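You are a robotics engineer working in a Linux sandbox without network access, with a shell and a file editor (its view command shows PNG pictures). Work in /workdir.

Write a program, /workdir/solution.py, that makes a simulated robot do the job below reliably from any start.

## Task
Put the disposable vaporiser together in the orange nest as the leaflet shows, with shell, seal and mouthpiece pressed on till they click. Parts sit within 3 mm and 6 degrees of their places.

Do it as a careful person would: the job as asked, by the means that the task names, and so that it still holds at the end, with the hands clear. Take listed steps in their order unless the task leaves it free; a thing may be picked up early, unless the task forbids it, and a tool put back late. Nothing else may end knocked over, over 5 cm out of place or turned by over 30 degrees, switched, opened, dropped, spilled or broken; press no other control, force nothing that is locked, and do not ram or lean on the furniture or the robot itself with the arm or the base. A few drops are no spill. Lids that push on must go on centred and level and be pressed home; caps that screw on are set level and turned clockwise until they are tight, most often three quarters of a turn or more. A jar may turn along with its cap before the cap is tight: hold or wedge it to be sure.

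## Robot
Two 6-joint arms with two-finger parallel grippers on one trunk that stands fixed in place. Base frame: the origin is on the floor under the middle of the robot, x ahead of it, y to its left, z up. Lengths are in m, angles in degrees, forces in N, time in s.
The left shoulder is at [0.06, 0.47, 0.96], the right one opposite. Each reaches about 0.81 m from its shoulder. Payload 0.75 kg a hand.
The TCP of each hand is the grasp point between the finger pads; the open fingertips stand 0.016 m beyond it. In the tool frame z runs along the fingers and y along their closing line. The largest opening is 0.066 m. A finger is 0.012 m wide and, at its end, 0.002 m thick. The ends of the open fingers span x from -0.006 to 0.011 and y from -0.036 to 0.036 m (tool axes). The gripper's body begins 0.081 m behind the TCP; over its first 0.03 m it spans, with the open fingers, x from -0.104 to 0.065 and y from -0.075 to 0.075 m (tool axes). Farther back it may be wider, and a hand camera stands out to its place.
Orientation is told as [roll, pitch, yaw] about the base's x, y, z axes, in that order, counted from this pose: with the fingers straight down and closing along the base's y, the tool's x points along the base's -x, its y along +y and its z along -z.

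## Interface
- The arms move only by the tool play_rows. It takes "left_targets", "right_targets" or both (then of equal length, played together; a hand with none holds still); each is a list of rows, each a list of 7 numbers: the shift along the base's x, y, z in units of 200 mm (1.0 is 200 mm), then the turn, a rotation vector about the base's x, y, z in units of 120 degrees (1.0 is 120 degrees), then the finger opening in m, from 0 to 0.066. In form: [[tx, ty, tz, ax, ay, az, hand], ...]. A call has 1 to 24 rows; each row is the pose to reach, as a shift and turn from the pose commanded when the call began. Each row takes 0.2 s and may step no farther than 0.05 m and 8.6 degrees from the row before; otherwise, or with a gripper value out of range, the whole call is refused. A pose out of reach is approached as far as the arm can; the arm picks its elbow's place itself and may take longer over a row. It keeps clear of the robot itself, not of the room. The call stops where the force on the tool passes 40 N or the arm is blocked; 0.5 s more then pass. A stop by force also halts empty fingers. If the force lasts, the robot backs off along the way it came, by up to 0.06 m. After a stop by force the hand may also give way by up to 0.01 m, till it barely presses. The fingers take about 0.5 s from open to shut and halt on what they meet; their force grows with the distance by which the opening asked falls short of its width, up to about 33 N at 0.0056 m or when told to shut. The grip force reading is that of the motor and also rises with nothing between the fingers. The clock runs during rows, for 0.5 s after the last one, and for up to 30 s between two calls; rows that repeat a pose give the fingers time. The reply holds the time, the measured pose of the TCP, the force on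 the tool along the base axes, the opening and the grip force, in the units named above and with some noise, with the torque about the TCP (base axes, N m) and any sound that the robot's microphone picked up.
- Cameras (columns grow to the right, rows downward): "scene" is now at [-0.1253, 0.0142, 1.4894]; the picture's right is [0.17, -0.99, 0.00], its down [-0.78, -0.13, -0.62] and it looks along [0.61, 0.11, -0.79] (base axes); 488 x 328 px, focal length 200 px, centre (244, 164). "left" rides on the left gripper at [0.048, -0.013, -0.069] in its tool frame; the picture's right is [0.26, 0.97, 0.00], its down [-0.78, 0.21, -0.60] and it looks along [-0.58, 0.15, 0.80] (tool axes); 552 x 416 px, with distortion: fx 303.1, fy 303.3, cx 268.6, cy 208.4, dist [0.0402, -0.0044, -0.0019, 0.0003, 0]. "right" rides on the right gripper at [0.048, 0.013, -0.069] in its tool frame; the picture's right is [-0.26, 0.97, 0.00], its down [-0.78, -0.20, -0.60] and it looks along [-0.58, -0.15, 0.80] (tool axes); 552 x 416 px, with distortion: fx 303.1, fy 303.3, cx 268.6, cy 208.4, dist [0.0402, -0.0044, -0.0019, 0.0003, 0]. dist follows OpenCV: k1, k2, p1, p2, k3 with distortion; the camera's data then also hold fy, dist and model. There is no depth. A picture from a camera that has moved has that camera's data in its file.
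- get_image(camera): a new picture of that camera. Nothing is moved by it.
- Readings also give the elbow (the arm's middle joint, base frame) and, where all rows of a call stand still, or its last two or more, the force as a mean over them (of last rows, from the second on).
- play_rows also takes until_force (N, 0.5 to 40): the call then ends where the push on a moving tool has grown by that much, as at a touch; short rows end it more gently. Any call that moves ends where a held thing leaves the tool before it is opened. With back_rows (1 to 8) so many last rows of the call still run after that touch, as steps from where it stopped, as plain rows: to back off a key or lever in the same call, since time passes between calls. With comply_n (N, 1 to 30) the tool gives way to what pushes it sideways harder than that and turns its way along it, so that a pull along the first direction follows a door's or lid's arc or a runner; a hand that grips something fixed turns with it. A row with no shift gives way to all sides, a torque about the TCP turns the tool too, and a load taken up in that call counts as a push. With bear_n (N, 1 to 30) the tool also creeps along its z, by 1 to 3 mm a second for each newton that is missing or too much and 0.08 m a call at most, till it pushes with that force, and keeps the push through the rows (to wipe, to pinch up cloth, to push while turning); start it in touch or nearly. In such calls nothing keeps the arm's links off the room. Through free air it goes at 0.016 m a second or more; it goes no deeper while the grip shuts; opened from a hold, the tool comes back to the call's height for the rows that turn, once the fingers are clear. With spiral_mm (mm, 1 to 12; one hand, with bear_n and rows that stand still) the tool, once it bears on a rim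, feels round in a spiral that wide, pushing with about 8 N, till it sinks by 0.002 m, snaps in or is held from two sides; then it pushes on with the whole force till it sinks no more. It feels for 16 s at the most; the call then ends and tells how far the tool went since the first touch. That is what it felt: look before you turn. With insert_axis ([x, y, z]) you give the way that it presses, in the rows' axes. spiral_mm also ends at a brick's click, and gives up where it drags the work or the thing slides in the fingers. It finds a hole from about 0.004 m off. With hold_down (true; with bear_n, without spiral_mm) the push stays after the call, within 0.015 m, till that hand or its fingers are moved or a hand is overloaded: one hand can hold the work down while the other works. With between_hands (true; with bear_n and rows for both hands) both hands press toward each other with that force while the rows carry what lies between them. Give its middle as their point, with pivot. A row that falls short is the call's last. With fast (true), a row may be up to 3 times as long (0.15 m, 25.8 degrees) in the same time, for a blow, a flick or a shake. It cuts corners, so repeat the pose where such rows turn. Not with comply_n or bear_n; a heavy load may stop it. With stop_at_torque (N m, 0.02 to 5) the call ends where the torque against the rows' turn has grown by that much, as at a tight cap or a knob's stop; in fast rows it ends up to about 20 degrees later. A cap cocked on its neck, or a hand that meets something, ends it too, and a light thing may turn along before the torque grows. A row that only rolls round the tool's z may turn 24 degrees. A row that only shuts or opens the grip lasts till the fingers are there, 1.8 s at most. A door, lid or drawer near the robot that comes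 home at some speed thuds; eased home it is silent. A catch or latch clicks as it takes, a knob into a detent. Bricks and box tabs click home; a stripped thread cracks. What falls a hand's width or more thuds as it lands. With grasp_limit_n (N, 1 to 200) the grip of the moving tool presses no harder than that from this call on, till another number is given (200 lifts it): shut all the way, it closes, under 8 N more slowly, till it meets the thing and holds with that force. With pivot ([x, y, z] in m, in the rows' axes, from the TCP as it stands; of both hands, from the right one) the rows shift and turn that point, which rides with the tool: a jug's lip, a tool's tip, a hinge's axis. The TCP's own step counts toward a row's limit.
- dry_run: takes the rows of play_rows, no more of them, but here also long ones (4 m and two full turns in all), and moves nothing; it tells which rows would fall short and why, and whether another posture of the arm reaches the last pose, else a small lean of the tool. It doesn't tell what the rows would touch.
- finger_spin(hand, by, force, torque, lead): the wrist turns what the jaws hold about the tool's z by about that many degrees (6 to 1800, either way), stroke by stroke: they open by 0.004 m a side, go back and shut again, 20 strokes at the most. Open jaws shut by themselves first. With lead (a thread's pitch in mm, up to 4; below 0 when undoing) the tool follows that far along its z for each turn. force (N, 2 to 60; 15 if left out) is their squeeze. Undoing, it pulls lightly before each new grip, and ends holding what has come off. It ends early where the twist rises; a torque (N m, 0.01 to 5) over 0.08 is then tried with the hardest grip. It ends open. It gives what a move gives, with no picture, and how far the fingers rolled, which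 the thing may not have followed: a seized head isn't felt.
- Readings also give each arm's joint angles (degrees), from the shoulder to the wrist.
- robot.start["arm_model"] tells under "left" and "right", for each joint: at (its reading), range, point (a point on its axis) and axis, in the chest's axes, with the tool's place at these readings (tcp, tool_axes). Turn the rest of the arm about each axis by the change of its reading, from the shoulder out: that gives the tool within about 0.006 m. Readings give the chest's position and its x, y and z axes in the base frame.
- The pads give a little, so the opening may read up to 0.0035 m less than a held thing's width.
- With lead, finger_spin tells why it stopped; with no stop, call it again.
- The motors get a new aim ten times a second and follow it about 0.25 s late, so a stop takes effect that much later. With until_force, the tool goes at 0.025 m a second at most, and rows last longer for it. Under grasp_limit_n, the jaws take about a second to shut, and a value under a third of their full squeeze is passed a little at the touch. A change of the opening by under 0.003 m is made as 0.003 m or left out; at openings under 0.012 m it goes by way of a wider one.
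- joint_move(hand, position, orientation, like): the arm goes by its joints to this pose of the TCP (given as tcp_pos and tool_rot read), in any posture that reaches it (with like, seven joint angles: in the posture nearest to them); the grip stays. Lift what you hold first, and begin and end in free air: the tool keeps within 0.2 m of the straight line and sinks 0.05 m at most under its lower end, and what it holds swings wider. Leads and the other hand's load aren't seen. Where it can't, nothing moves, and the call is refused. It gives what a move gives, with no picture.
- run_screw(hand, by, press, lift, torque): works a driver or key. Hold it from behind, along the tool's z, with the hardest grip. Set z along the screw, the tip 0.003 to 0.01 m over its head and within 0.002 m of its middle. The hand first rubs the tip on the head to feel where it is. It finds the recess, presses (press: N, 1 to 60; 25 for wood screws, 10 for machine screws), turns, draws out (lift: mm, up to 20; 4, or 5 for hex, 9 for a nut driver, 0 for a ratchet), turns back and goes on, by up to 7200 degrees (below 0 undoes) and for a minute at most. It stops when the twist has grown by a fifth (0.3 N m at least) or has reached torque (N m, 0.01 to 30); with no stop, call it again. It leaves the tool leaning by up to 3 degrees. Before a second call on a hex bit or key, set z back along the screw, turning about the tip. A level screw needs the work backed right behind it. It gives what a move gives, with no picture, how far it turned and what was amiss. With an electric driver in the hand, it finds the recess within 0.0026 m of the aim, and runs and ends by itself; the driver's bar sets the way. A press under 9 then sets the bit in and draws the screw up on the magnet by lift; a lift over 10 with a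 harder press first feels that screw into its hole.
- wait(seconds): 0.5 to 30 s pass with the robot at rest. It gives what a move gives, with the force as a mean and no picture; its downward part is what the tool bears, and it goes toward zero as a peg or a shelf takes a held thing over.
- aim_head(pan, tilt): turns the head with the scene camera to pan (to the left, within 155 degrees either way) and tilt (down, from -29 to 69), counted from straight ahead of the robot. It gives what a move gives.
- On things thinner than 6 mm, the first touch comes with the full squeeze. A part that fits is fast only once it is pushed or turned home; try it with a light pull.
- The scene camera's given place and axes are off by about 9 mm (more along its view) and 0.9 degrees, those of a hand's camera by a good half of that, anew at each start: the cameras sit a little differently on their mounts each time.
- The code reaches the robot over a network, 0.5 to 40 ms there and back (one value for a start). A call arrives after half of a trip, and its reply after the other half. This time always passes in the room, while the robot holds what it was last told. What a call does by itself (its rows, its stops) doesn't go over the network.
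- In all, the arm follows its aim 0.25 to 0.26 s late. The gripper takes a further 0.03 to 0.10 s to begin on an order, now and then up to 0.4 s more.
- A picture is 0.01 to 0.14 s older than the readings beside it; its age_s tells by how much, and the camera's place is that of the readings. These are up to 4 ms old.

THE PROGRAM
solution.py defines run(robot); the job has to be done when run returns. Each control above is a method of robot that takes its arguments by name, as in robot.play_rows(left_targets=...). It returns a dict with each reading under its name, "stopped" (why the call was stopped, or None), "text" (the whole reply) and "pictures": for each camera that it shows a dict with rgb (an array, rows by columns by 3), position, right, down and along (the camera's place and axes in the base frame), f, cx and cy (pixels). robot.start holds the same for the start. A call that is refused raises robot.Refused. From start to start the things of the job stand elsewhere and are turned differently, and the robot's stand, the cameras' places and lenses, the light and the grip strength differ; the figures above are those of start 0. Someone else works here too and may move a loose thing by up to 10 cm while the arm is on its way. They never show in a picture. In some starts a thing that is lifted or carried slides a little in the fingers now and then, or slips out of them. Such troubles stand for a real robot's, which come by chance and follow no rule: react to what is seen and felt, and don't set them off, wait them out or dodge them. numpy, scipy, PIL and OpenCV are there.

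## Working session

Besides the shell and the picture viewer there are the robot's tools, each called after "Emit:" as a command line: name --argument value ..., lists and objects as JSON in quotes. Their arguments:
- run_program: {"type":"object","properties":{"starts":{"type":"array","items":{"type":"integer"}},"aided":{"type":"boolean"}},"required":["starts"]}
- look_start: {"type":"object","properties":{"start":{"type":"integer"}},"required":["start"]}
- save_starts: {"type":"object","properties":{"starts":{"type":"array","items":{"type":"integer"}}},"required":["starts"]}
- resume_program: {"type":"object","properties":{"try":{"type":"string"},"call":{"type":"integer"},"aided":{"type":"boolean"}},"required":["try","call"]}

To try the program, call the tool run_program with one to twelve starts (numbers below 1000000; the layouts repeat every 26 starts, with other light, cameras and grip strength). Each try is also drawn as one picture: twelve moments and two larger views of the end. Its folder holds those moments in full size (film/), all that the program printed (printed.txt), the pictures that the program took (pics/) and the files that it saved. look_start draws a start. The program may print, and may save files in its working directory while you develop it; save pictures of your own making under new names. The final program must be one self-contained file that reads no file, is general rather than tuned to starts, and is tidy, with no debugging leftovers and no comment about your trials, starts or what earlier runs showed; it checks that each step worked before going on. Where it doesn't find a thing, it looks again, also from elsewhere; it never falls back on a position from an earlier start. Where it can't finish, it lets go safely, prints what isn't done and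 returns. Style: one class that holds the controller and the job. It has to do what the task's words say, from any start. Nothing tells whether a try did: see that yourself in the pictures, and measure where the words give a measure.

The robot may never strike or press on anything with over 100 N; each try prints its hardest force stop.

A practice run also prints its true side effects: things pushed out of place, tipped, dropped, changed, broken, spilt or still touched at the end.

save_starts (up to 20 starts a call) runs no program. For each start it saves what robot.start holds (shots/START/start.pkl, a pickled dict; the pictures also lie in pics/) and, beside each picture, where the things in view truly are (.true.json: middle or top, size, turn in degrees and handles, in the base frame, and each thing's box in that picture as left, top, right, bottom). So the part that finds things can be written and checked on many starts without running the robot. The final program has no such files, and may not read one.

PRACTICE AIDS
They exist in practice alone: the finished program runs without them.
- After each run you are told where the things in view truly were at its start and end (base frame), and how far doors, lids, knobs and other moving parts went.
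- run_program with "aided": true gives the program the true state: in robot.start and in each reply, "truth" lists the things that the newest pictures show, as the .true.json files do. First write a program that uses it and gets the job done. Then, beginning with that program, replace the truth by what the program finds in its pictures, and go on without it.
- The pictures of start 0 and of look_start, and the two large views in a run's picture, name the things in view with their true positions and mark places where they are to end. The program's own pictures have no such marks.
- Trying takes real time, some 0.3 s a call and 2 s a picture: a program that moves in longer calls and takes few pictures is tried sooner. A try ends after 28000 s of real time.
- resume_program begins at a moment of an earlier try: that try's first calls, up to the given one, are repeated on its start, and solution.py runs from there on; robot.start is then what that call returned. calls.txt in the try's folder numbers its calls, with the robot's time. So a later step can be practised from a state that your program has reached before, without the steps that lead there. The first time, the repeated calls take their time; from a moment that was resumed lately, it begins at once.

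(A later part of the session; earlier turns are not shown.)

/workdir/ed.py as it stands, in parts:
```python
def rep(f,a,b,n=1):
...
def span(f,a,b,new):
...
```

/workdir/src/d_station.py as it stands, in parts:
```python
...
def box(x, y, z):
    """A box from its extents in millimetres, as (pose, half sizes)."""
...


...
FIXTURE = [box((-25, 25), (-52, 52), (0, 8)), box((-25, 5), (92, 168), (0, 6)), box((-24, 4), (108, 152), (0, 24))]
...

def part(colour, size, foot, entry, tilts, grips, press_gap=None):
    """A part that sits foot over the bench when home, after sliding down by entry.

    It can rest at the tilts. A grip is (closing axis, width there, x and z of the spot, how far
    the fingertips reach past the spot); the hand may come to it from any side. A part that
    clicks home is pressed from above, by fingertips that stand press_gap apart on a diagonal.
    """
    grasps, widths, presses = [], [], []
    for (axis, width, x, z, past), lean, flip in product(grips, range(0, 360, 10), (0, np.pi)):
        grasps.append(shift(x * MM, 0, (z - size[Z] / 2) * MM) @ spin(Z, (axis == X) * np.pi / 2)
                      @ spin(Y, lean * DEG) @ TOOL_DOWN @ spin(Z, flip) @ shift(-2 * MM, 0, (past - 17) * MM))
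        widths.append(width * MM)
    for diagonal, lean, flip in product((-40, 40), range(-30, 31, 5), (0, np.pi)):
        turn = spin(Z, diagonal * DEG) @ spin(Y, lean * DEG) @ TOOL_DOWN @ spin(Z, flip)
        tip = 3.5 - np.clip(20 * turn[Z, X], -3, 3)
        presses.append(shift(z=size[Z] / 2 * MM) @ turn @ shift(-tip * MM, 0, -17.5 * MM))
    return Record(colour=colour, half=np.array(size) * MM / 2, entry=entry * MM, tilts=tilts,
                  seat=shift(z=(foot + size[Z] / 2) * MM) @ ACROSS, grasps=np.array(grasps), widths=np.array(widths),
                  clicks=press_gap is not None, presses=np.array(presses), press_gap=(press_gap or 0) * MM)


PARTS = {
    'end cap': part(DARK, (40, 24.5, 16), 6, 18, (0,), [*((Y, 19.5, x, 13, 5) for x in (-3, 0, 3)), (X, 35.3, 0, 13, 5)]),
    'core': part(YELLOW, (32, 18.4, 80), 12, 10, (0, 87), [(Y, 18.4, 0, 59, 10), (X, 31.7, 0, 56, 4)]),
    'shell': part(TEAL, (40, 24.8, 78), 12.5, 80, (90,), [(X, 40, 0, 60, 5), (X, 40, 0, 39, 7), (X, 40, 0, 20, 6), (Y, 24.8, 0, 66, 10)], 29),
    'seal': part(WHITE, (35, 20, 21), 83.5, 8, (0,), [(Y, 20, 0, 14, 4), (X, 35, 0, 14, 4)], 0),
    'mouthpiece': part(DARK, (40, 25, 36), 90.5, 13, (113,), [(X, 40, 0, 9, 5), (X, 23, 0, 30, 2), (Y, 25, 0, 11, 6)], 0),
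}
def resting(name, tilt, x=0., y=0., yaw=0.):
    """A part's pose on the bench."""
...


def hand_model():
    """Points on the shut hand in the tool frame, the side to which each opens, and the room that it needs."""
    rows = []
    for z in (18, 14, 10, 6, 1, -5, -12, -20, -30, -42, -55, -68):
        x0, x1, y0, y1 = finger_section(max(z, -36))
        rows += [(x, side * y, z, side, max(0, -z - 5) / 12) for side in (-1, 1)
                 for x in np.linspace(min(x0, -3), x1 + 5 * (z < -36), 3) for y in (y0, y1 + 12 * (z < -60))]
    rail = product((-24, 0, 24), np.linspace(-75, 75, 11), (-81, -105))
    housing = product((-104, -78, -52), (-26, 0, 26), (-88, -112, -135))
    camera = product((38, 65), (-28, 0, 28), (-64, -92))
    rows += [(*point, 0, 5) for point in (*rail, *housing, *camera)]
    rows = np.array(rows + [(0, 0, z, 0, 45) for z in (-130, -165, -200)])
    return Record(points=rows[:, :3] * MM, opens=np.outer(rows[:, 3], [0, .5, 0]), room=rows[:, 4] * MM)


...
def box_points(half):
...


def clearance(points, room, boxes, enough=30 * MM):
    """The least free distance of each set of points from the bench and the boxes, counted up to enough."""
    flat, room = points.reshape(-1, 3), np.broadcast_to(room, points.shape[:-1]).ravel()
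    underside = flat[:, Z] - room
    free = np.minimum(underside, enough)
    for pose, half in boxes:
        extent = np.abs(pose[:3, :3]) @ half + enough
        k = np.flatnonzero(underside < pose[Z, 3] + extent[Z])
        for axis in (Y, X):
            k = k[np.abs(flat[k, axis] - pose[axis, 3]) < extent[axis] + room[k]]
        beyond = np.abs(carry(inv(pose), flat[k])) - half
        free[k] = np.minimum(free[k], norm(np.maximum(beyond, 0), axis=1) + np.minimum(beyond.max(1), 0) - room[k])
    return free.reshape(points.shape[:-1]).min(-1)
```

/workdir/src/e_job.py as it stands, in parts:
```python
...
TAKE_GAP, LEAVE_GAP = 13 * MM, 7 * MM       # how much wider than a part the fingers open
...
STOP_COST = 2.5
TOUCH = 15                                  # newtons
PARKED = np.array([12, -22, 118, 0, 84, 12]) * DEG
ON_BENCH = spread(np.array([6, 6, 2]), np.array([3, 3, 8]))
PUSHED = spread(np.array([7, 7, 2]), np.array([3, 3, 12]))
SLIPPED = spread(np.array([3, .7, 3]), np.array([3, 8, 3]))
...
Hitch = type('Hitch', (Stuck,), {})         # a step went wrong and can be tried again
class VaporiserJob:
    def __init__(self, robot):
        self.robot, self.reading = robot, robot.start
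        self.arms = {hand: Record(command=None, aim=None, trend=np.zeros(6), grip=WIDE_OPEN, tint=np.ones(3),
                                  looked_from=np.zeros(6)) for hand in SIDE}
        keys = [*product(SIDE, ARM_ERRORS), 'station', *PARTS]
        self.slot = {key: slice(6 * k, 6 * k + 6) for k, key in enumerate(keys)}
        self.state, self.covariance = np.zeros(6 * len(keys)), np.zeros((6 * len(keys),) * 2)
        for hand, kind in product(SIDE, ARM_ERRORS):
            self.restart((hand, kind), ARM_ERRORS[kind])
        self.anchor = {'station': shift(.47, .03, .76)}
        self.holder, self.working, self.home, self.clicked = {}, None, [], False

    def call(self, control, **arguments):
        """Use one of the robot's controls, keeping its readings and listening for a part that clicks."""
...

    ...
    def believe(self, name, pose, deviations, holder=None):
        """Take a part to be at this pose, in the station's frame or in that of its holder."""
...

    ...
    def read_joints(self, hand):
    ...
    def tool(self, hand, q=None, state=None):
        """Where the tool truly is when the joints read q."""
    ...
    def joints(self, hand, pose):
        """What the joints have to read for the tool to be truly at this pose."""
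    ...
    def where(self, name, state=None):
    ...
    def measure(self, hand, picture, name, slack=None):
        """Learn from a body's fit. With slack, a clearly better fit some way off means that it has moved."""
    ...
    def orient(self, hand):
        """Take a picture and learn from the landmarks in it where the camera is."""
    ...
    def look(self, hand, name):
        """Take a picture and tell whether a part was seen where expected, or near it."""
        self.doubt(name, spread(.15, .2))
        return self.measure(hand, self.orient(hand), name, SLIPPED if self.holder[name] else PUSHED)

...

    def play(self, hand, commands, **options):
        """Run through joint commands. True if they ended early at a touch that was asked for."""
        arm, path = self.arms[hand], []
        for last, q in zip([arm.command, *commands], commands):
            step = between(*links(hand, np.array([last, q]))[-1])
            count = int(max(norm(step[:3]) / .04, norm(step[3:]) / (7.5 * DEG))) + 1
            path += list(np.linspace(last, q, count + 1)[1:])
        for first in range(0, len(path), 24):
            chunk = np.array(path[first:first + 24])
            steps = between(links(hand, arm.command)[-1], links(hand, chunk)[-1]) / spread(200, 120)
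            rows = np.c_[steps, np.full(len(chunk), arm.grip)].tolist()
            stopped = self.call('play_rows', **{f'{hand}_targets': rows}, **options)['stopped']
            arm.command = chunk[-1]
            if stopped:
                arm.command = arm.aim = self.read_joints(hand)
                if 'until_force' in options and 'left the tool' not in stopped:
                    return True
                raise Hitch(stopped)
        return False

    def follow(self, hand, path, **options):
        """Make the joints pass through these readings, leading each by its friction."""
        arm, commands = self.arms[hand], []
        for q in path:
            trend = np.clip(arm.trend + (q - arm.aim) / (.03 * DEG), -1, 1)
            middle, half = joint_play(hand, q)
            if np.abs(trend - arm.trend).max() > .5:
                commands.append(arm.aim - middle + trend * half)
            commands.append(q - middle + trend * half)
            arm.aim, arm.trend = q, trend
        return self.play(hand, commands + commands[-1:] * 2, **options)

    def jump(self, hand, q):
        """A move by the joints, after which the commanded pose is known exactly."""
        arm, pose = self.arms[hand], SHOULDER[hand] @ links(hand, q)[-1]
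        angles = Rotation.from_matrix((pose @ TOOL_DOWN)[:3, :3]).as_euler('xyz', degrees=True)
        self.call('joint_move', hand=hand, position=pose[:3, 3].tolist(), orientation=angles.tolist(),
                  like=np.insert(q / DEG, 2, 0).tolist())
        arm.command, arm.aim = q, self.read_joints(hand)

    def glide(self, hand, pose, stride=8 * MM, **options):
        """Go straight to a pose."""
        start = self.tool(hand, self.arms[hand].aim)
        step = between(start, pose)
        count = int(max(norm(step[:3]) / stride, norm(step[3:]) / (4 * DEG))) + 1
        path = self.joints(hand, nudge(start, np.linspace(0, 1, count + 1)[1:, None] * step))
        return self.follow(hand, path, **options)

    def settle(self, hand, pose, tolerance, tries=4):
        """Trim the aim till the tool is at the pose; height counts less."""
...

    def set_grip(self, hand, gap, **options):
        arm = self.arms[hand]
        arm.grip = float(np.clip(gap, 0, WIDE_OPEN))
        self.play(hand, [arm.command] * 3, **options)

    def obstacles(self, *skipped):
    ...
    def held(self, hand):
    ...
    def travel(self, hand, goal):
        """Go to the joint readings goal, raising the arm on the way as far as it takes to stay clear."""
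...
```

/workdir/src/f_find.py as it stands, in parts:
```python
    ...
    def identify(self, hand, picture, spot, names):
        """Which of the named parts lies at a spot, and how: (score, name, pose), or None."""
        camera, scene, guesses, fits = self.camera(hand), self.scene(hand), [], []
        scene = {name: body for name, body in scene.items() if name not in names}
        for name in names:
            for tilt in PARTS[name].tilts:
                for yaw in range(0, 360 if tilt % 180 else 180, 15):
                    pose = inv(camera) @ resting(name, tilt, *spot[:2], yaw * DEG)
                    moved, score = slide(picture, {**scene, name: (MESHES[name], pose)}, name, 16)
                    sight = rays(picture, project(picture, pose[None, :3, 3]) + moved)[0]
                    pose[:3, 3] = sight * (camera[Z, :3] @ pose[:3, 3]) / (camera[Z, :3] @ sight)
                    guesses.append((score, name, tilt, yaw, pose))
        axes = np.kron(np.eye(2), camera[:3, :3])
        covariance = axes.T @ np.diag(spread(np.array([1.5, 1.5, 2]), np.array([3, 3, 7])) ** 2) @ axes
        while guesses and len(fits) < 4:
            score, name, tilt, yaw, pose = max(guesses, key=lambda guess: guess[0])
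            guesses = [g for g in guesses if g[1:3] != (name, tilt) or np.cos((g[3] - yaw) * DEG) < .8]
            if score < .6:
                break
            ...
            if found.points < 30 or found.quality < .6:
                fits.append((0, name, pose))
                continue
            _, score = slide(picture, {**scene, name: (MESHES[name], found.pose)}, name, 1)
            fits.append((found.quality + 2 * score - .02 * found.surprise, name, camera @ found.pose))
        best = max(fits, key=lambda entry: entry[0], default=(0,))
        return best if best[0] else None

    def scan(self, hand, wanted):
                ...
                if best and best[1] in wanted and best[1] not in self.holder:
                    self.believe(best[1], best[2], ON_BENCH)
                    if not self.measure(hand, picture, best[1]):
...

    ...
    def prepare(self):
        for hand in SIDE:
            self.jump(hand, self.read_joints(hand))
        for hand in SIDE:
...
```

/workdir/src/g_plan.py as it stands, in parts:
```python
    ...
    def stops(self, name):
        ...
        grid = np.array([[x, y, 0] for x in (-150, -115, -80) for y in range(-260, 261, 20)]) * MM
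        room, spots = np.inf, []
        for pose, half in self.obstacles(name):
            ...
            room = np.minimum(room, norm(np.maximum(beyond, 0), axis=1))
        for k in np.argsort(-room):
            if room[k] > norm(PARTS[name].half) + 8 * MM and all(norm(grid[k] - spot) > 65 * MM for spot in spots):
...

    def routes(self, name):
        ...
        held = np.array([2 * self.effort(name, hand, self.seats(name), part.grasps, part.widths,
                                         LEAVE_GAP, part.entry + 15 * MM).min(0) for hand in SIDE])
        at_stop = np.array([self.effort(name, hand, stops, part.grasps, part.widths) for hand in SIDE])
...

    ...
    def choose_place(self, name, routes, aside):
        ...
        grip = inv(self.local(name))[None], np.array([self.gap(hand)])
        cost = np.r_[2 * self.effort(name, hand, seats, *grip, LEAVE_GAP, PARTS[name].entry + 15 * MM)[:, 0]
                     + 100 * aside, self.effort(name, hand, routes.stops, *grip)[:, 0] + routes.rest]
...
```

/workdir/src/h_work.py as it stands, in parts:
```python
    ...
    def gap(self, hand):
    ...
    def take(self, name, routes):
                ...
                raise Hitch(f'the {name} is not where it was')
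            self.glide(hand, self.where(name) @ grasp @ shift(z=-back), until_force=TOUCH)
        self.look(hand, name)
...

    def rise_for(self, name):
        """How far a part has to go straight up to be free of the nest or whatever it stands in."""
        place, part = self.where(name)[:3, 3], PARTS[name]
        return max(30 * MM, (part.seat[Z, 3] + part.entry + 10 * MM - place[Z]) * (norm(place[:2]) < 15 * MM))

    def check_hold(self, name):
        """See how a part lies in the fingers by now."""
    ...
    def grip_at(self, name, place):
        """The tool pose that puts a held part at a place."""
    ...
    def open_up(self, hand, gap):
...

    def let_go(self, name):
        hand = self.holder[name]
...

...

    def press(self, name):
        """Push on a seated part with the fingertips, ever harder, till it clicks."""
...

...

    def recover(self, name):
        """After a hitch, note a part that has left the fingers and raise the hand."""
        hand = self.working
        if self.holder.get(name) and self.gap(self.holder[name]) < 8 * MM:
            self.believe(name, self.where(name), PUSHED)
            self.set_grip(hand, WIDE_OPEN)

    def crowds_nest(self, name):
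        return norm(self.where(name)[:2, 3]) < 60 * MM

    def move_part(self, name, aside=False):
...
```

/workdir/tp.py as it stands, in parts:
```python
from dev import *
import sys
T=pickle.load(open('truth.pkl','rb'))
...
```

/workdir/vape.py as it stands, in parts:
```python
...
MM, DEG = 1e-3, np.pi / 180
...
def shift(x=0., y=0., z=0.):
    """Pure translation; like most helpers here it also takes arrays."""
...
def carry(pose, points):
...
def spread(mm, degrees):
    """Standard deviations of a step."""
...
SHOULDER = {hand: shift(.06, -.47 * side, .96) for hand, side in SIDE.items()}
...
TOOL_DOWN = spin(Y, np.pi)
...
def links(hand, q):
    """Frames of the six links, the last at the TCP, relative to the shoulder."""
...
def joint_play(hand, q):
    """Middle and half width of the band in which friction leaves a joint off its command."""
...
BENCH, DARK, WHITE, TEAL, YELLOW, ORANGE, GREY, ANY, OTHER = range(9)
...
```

```bash
cd /workdir; export OMP_NUM_THREADS=1 OPENBLAS_NUM_THREADS=1
python - <<'E'
from ed import *
rep('d_station.py','''def clearance(points''','''def distance(points, pose, half):
    """How far points are outside of a box."""
    beyond = np.abs(carry(inv(pose), points)) - half
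    return norm(np.maximum(beyond, 0), axis=-1) + np.minimum(beyond.max(-1), 0)


def clearance(points''')
rep('d_station.py','''        beyond = np.abs(carry(inv(pose), flat[k])) - half
        free[k] = np.minimum(free[k], norm(np.maximum(beyond, 0), axis=1) + np.minimum(beyond.max(1), 0) - room[k])
''','''        free[k] = np.minimum(free[k], distance(flat[k], pose, half) - room[k])
''')
rep('d_station.py','''def hand_model():''','''def play_at_rest(name, pose, mm, degrees):
    """Deviations for a part that lies loose: it is level, unless it may be propped up on the fixture."""
    below = carry(pose, box_points(PARTS[name].half)) * [1, 1, 0]
    propped = min(distance(below, *block).min() for block in FIXTURE) < 4 * MM
    height, tilt = (2.5, 3.5) if propped else (.3, .4)
    return spread(np.array([mm, mm, height]), np.array([tilt, tilt, degrees]))


def hand_model():''')
span('g_plan.py','        room, spots = ','        for k in np.argsort','''        room, spots = np.min([distance(grid + [0, 0, pose[Z, 3]], pose, half)
                              for pose, half in self.obstacles(name)], 0), []
''')
span('e_job.py','ON_BENCH = ','SLIPPED','')
span('e_job.py','TOUCH = 15','PARKED','')
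rep('e_job.py',"        return self.measure(hand, self.orient(hand), name, SLIPPED if self.holder[name] else PUSHED)","        slack = SLIPPED if self.holder[name] else play_at_rest(name, self.where(name), 7, 12)\n        return self.measure(hand, self.orient(hand), name, slack)")
rep('e_job.py','''"""Run through joint commands. True if they ended early at a touch that was asked for."""''','''"""Run through joint commands."""''')
span('e_job.py',"                arm.command = arm.aim = self.read_joints(hand)\n                if 'until","    def follow",'''                arm.command, arm.aim, arm.halted = self.read_joints(hand), self.read_joints(hand), True
                raise Hitch(f'the {hand} arm was stopped')

''')
rep('e_job.py',"def play(self, hand, commands, **options):","def play(self, hand, commands):")
rep('e_job.py',"rows}, **options)","rows})")
rep('e_job.py',"def follow(self, hand, path, **options):","def follow(self, hand, path):")
rep('e_job.py',"        return self.play(hand, commands + commands[-1:] * 2, **options)","        self.play(hand, commands + commands[-1:] * 2)")
rep('e_job.py',"stride=8 * MM, **options):","stride=8 * MM):")
rep('e_job.py',"        return self.follow(hand, path, **options)","        self.follow(hand, path)")
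rep('e_job.py',"def set_grip(self, hand, gap, **options):","def set_grip(self, hand, gap):")
rep('e_job.py',"[arm.command] * 3, **options)","[arm.command] * 3)")
span('e_job.py','    def jump(','    def glide','''    def take_command(self, hand):
        """Make the commanded pose known, by a joint move to where the arm already is."""
        arm, q = self.arms[hand], self.read_joints(hand)
        q = q - joint_play(hand, q)[0]
        pose = SHOULDER[hand] @ links(hand, q)[-1]
        angles = Rotation.from_matrix((pose @ TOOL_DOWN)[:3, :3]).as_euler('xyz', degrees=True)
        self.call('joint_move', hand=hand, position=pose[:3, 3].tolist(), orientation=angles.tolist(),
                  like=np.insert(q / DEG, 2, 0).tolist())
        arm.command, arm.aim, arm.trend, arm.halted = q, self.read_joints(hand), np.zeros(6), False

''')
rep('e_job.py',"looked_from=np.zeros(6))","looked_from=np.zeros(6), halted=False)")
rep('f_find.py',"self.jump(hand, self.read_joints(hand))","self.take_command(hand)")
rep('f_find.py',"""                fits.append((0, name, pose))
""","""                fits.append((0, name, pose))
""")
rep('f_find.py',"""            fits.append((found.quality + 2 * score - .02 * found.surprise, name, camera @ found.pose))""","""            pose = camera @ found.pose
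            fits.append((found.quality + 2 * score - .02 * found.surprise, name,
                         resting(name, tilt, *pose[:2, 3], np.arctan2(pose[Y, X], pose[X, X]))))""")
rep('f_find.py',"self.believe(best[1], best[2], ON_BENCH)","self.believe(best[1], best[2], play_at_rest(*best[1:], 4, 5))")
rep('h_work.py',", until_force=TOUCH","",4)
span('h_work.py','    def let_go(','    def press(','''    def let_go(self, name, place):
        hand = self.holder[name]
        self.believe(name, place, spread(.6, .6))
        self.open_up(hand, self.gap(hand) + LEAVE_GAP)

    def put_down(self, name, place):
        hand = self.holder[name]
        self.travel(hand, self.joints(hand, self.grip_at(name, shift(z=25 * MM) @ place)))
        self.check_hold(name)
        self.glide(hand, self.grip_at(name, shift(z=-MM) @ place))
        self.let_go(name, place)

    def lower(self, name, place, height):
        """Lower a held part to a height over a place; False if something keeps it up."""
        self.glide(self.holder[name], self.grip_at(name, shift(z=height) @ place), 5 * MM)
        return self.where(name)[Z, 3] < place[Z, 3] + max(height, -MM) + 3.5 * MM

    def insert(self, name, seat):
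        """Line a held part up over its seat and slide it in; where it meets a rim, lift it and aim anew."""
        hand, rims = self.holder[name], PARTS[name].rims
        self.travel(hand, self.joints(hand, self.grip_at(name, shift(z=rims[0] + 15 * MM) @ seat)))
        for x, y in np.array([(0, 0), (0, 0), (1, 0), (-1, 0), (0, 1), (0, -1)]) * MM:
            aim = shift(x, y) @ seat
            self.check_hold(name)
            for rim in rims:
                self.lower(name, aim, rim + 4 * MM)
                self.check_hold(name)
                self.settle(hand, self.grip_at(name, shift(z=rim + 4 * MM) @ aim), .6 * MM)
                if not self.lower(name, aim, rim - 6 * MM):
                    break
            else:
                if self.lower(name, aim, -2 * MM):
                    return self.let_go(name, seat)
            self.glide(hand, self.grip_at(name, shift(z=rims[0] + 12 * MM) @ seat))
        raise Hitch(f'the {name} does not go in')

''')
rep('h_work.py',"part.seat[Z, 3] + part.entry + 10 * MM","part.seat[Z, 3] + part.rims[0] + 10 * MM")
rep('g_plan.py',"part.entry","part.rims[0]")
rep('g_plan.py',"PARTS[name].entry","PARTS[name].rims[0]")
rep('d_station.py',"def part(colour, size, foot, entry, tilts","def part(colour, size, foot, rims, tilts")
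rep('d_station.py',"when home, after sliding down by entry.","when home, having passed rims at these heights above that.")
rep('d_station.py',"entry=entry * MM","rims=np.array(rims) * MM")
rep('d_station.py',"6, 18, (0,)","6, [18], (0,)")
rep('d_station.py',"12, 10, (0, 87)","12, [10], (0, 87)")
rep('d_station.py',"12.5, 80, (90,)","12.5, [76, 10], (90,)")
rep('d_station.py',"83.5, 8, (0,)","83.5, [8], (0,)")
rep('d_station.py',"90.5, 13, (113,)","90.5, [11], (113,)")
span('h_work.py','    def recover(','    def crowds_nest','''    def recover(self, name):
        """After a hitch, note a part that has left the fingers and get a halted arm clear."""
        hand = self.working
        if self.holder.get(name) and self.gap(hand) < 8 * MM:
            self.believe(name, self.where(name), spread(10, 10))
        if self.arms[hand].halted:
            self.glide(hand, shift(z=self.rise_for(name) if self.held(hand) else 30 * MM) @ self.tool(hand))
            self.take_command(hand)

''')
rep('/workdir/tp.py','from dev import *','from dev import *\nON_BENCH=spread(1,1)')
E
./mk.sh
```

```text
(no output)
```

Emit:
run_program --starts '[9,21]' --aided true

```text
start 9: the program ran to its end; ended at 689 s after 327 calls; force stops 0; side effects: w mouthpiece is still touched; picture: runs/021_start9/film.png
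truly, at the start (base frame, m): end cap middle [0.362, 0.008, 0.768], turned -152.0 degrees; filled core middle [0.42, 0.21, 0.806], turned -90.0 degrees; teal shell middle [0.391, -0.162, 0.772], turned 63.0 degrees; top seal middle [0.35, 0.108, 0.771], turned 146.0 degrees; mouthpiece middle [0.369, -0.069, 0.771], turned -136.0 degrees; emergency stop middle [0.533, -0.225, 0.843], slid to -0.0 (shut 0.0, open 0.009); counter zero key middle [0.54, -0.148, 0.825], slid to -0.0 (shut 0.0, open 0.005); belt stop key middle [0.54, -0.085, 0.825], slid to -0.0 (shut 0.0, open 0.005); belt start key middle [0.54, -0.022, 0.825], slid to -0.0 (shut 0.0, open 0.005); reject bin middle [0.61, 0.15, 0.802], turned -90.0 degrees; belt speed dial middle [0.648, -0.098, 0.825], turned to 70.0 degrees (shut 0.0, open 140.0); bench lamp switch middle [0.648, -0.174, 0.825], turned to 90.0 degrees (shut 0.0, open 90.0); main switch of the belt middle [0.648, -0.022, 0.825], turned to 90.0 degrees (shut 0.0, open 90.0); top right parts cabinet drawer middle [0.725, 0.324, 0.929], slid to 0.0 (shut 0.0, open 0.125); call lamp switch middle [0.648, -0.25, 0.825], turned to 0.0 degrees (shut 0.0, open 90.0); middle right parts cabinet drawer middle [0.725, 0.324, 0.858], slid to 0.0 (shut 0.0, open 0.125)
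truly, at the end (base frame, m): teal shell middle [0.43, 0.08, 0.811], turned 89.0 degrees; top seal middle [0.43, 0.08, 0.853], turned 89.0 degrees; mouthpiece middle [0.288, 0.421, 1.027], turned -91.0 degrees; test key middle [0.519, -0.397, 0.81], slid to -0.0 (shut 0.0, open 0.005); tester power switch middle [0.573, -0.397, 0.81], turned to 90.0 degrees (shut 0.0, open 90.0); emergency stop middle [0.533, -0.225, 0.843], slid to -0.0 (shut 0.0, open 0.009); top third parts cabinet drawer middle [0.725, 0.421, 0.929], slid to 0.0 (shut 0.0, open 0.125); call lamp switch middle [0.648, -0.25, 0.825], turned to 0.0 degrees (shut 0.0, open 90.0)
truly, parts that move: emergency stop slides from 0 (shut) to 9 (open) mm: -0 at the start, -0 to -0 on the way, -0 at the end; counter zero key slides from 0 (shut) to 5 (open) mm: -0 at the start, -0 to -0 on the way, -0 at the end; belt stop key slides from 0 (shut) to 5 (open) mm: -0 at the start, -0 to -0 on the way, -0 at the end; belt start key slides from 0 (shut) to 5 (open) mm: -0 at the start, -0 to -0 on the way, -0 at the end; belt speed dial turns from 0 (shut) to 140 (open) degrees: 70 at the start, 70 to 70 on the way, 70 at the end; bench lamp switch turns from 0 (shut) to 90 (open) degrees: 90 at the start, 90 to 90 on the way, 90 at the end; main switch of the belt turns from 0 (shut) to 90 (open) degrees: 90 at the start, 90 to 90 on the way, 90 at the end; top right parts cabinet drawer slides from 0 (shut) to 125 (open) mm: 0 at the start, 0 to 0 on the way, 0 at the end
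Stopped, as no place was found for the mouthpiece.
Not fitted: ['mouthpiece']

start 21: the program ran to its end; ended at 402 s after 179 calls; force stops 0; side effects: w shell is still touched; picture: runs/021_start21/film.png
truly, at the start (base frame, m): end cap middle [0.531, 0.045, 0.768], turned 18.0 degrees; filled core middle [0.52, 0.26, 0.806], turned -90.0 degrees; teal shell middle [0.572, 0.265, 0.772], turned 24.0 degrees; top seal middle [0.438, -0.103, 0.771], turned 15.0 degrees; mouthpiece middle [0.432, -0.041, 0.771], turned -80.0 degrees; emergency stop middle [0.633, -0.175, 0.843], slid to -0.0 (shut 0.0, open 0.009); counter zero key middle [0.64, -0.098, 0.825], slid to -0.0 (shut 0.0, open 0.005); belt stop key middle [0.64, -0.035, 0.825], slid to -0.0 (shut 0.0, open 0.005); belt start key middle [0.64, 0.028, 0.825], slid to -0.0 (shut 0.0, open 0.005); test key middle [0.619, -0.347, 0.81], slid to -0.0 (shut 0.0, open 0.005); bench lamp switch middle [0.748, -0.124, 0.825], turned to 90.0 degrees (shut 0.0, open 90.0); belt speed dial middle [0.748, -0.048, 0.825], turned to 70.0 degrees (shut 0.0, open 140.0); tester power switch middle [0.673, -0.347, 0.81], turned to 90.0 degrees (shut 0.0, open 90.0); call lamp switch middle [0.748, -0.2, 0.825], turned to 0.0 degrees (shut 0.0, open 90.0)
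truly, at the end (base frame, m): filled core middle [0.531, 0.129, 0.812], turned -90.0 degrees; teal shell middle [0.297, 0.425, 1.027], turned -94.0 degrees; top seal middle [0.438, -0.103, 0.771], turned 15.0 degrees; mouthpiece middle [0.432, -0.041, 0.771], turned -80.0 degrees; test key middle [0.619, -0.347, 0.81], slid to -0.0 (shut 0.0, open 0.005); tester power switch middle [0.673, -0.347, 0.81], turned to 90.0 degrees (shut 0.0, open 90.0)
truly, parts that move: emergency stop slides from 0 (shut) to 9 (open) mm: -0 at the start, -0 to -0 on the way, -0 at the end; counter zero key slides from 0 (shut) to 5 (open) mm: -0 at the start, -0 to -0 on the way, -0 at the end; belt stop key slides from 0 (shut) to 5 (open) mm: -0 at the start, -0 to -0 on the way, -0 at the end; belt start key slides from 0 (shut) to 5 (open) mm: -0 at the start, -0 to -0 on the way, -0 at the end; test key slides from 0 (shut) to 5 (open) mm: -0 at the start, -0 to -0 on the way, -0 at the end; bench lamp switch turns from 0 (shut) to 90 (open) degrees: 90 at the start, 90 to 90 on the way, 90 at the end; belt speed dial turns from 0 (shut) to 140 (open) degrees: 70 at the start, 70 to 70 on the way, 70 at the end; tester power switch turns from 0 (shut) to 90 (open) degrees: 90 at the start, 90 to 90 on the way, 90 at the end
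Stopped, as no place was found for the shell.
Not fitted: ['shell', 'seal', 'mouthpiece']
```

```bash
cd /workdir && ls && wc -l src/*.py dev.py
```

```text
__pycache__
an1.py
an2.py
base.py
camT.pkl
col1.py
col2.py
crop.py
dev.py
ed.py
fing.pkl
fit1.py
fit2.py
fit3.py
kin1.py
mk.py
mk.sh
par.pkl
pics
runs
sh.py
shapes.py
sheet.py
shots
solution.py
src
start0
t1.py
t10.py
t2.py
t3.py
t4.py
t5.py
t6.py
t7.py
t8.py
t8b.py
t9.py
tab.py
tp.py
truth.pkl
v
vape.py
views.pkl
vis.py
  127 src/a_head.py
  121 src/b_shapes.py
  197 src/c_vision.py
  107 src/d_station.py
  272 src/e_job.py
  130 src/f_find.py
   74 src/g_plan.py
  176 src/h_work.py
  121 dev.py
 1325 total
```

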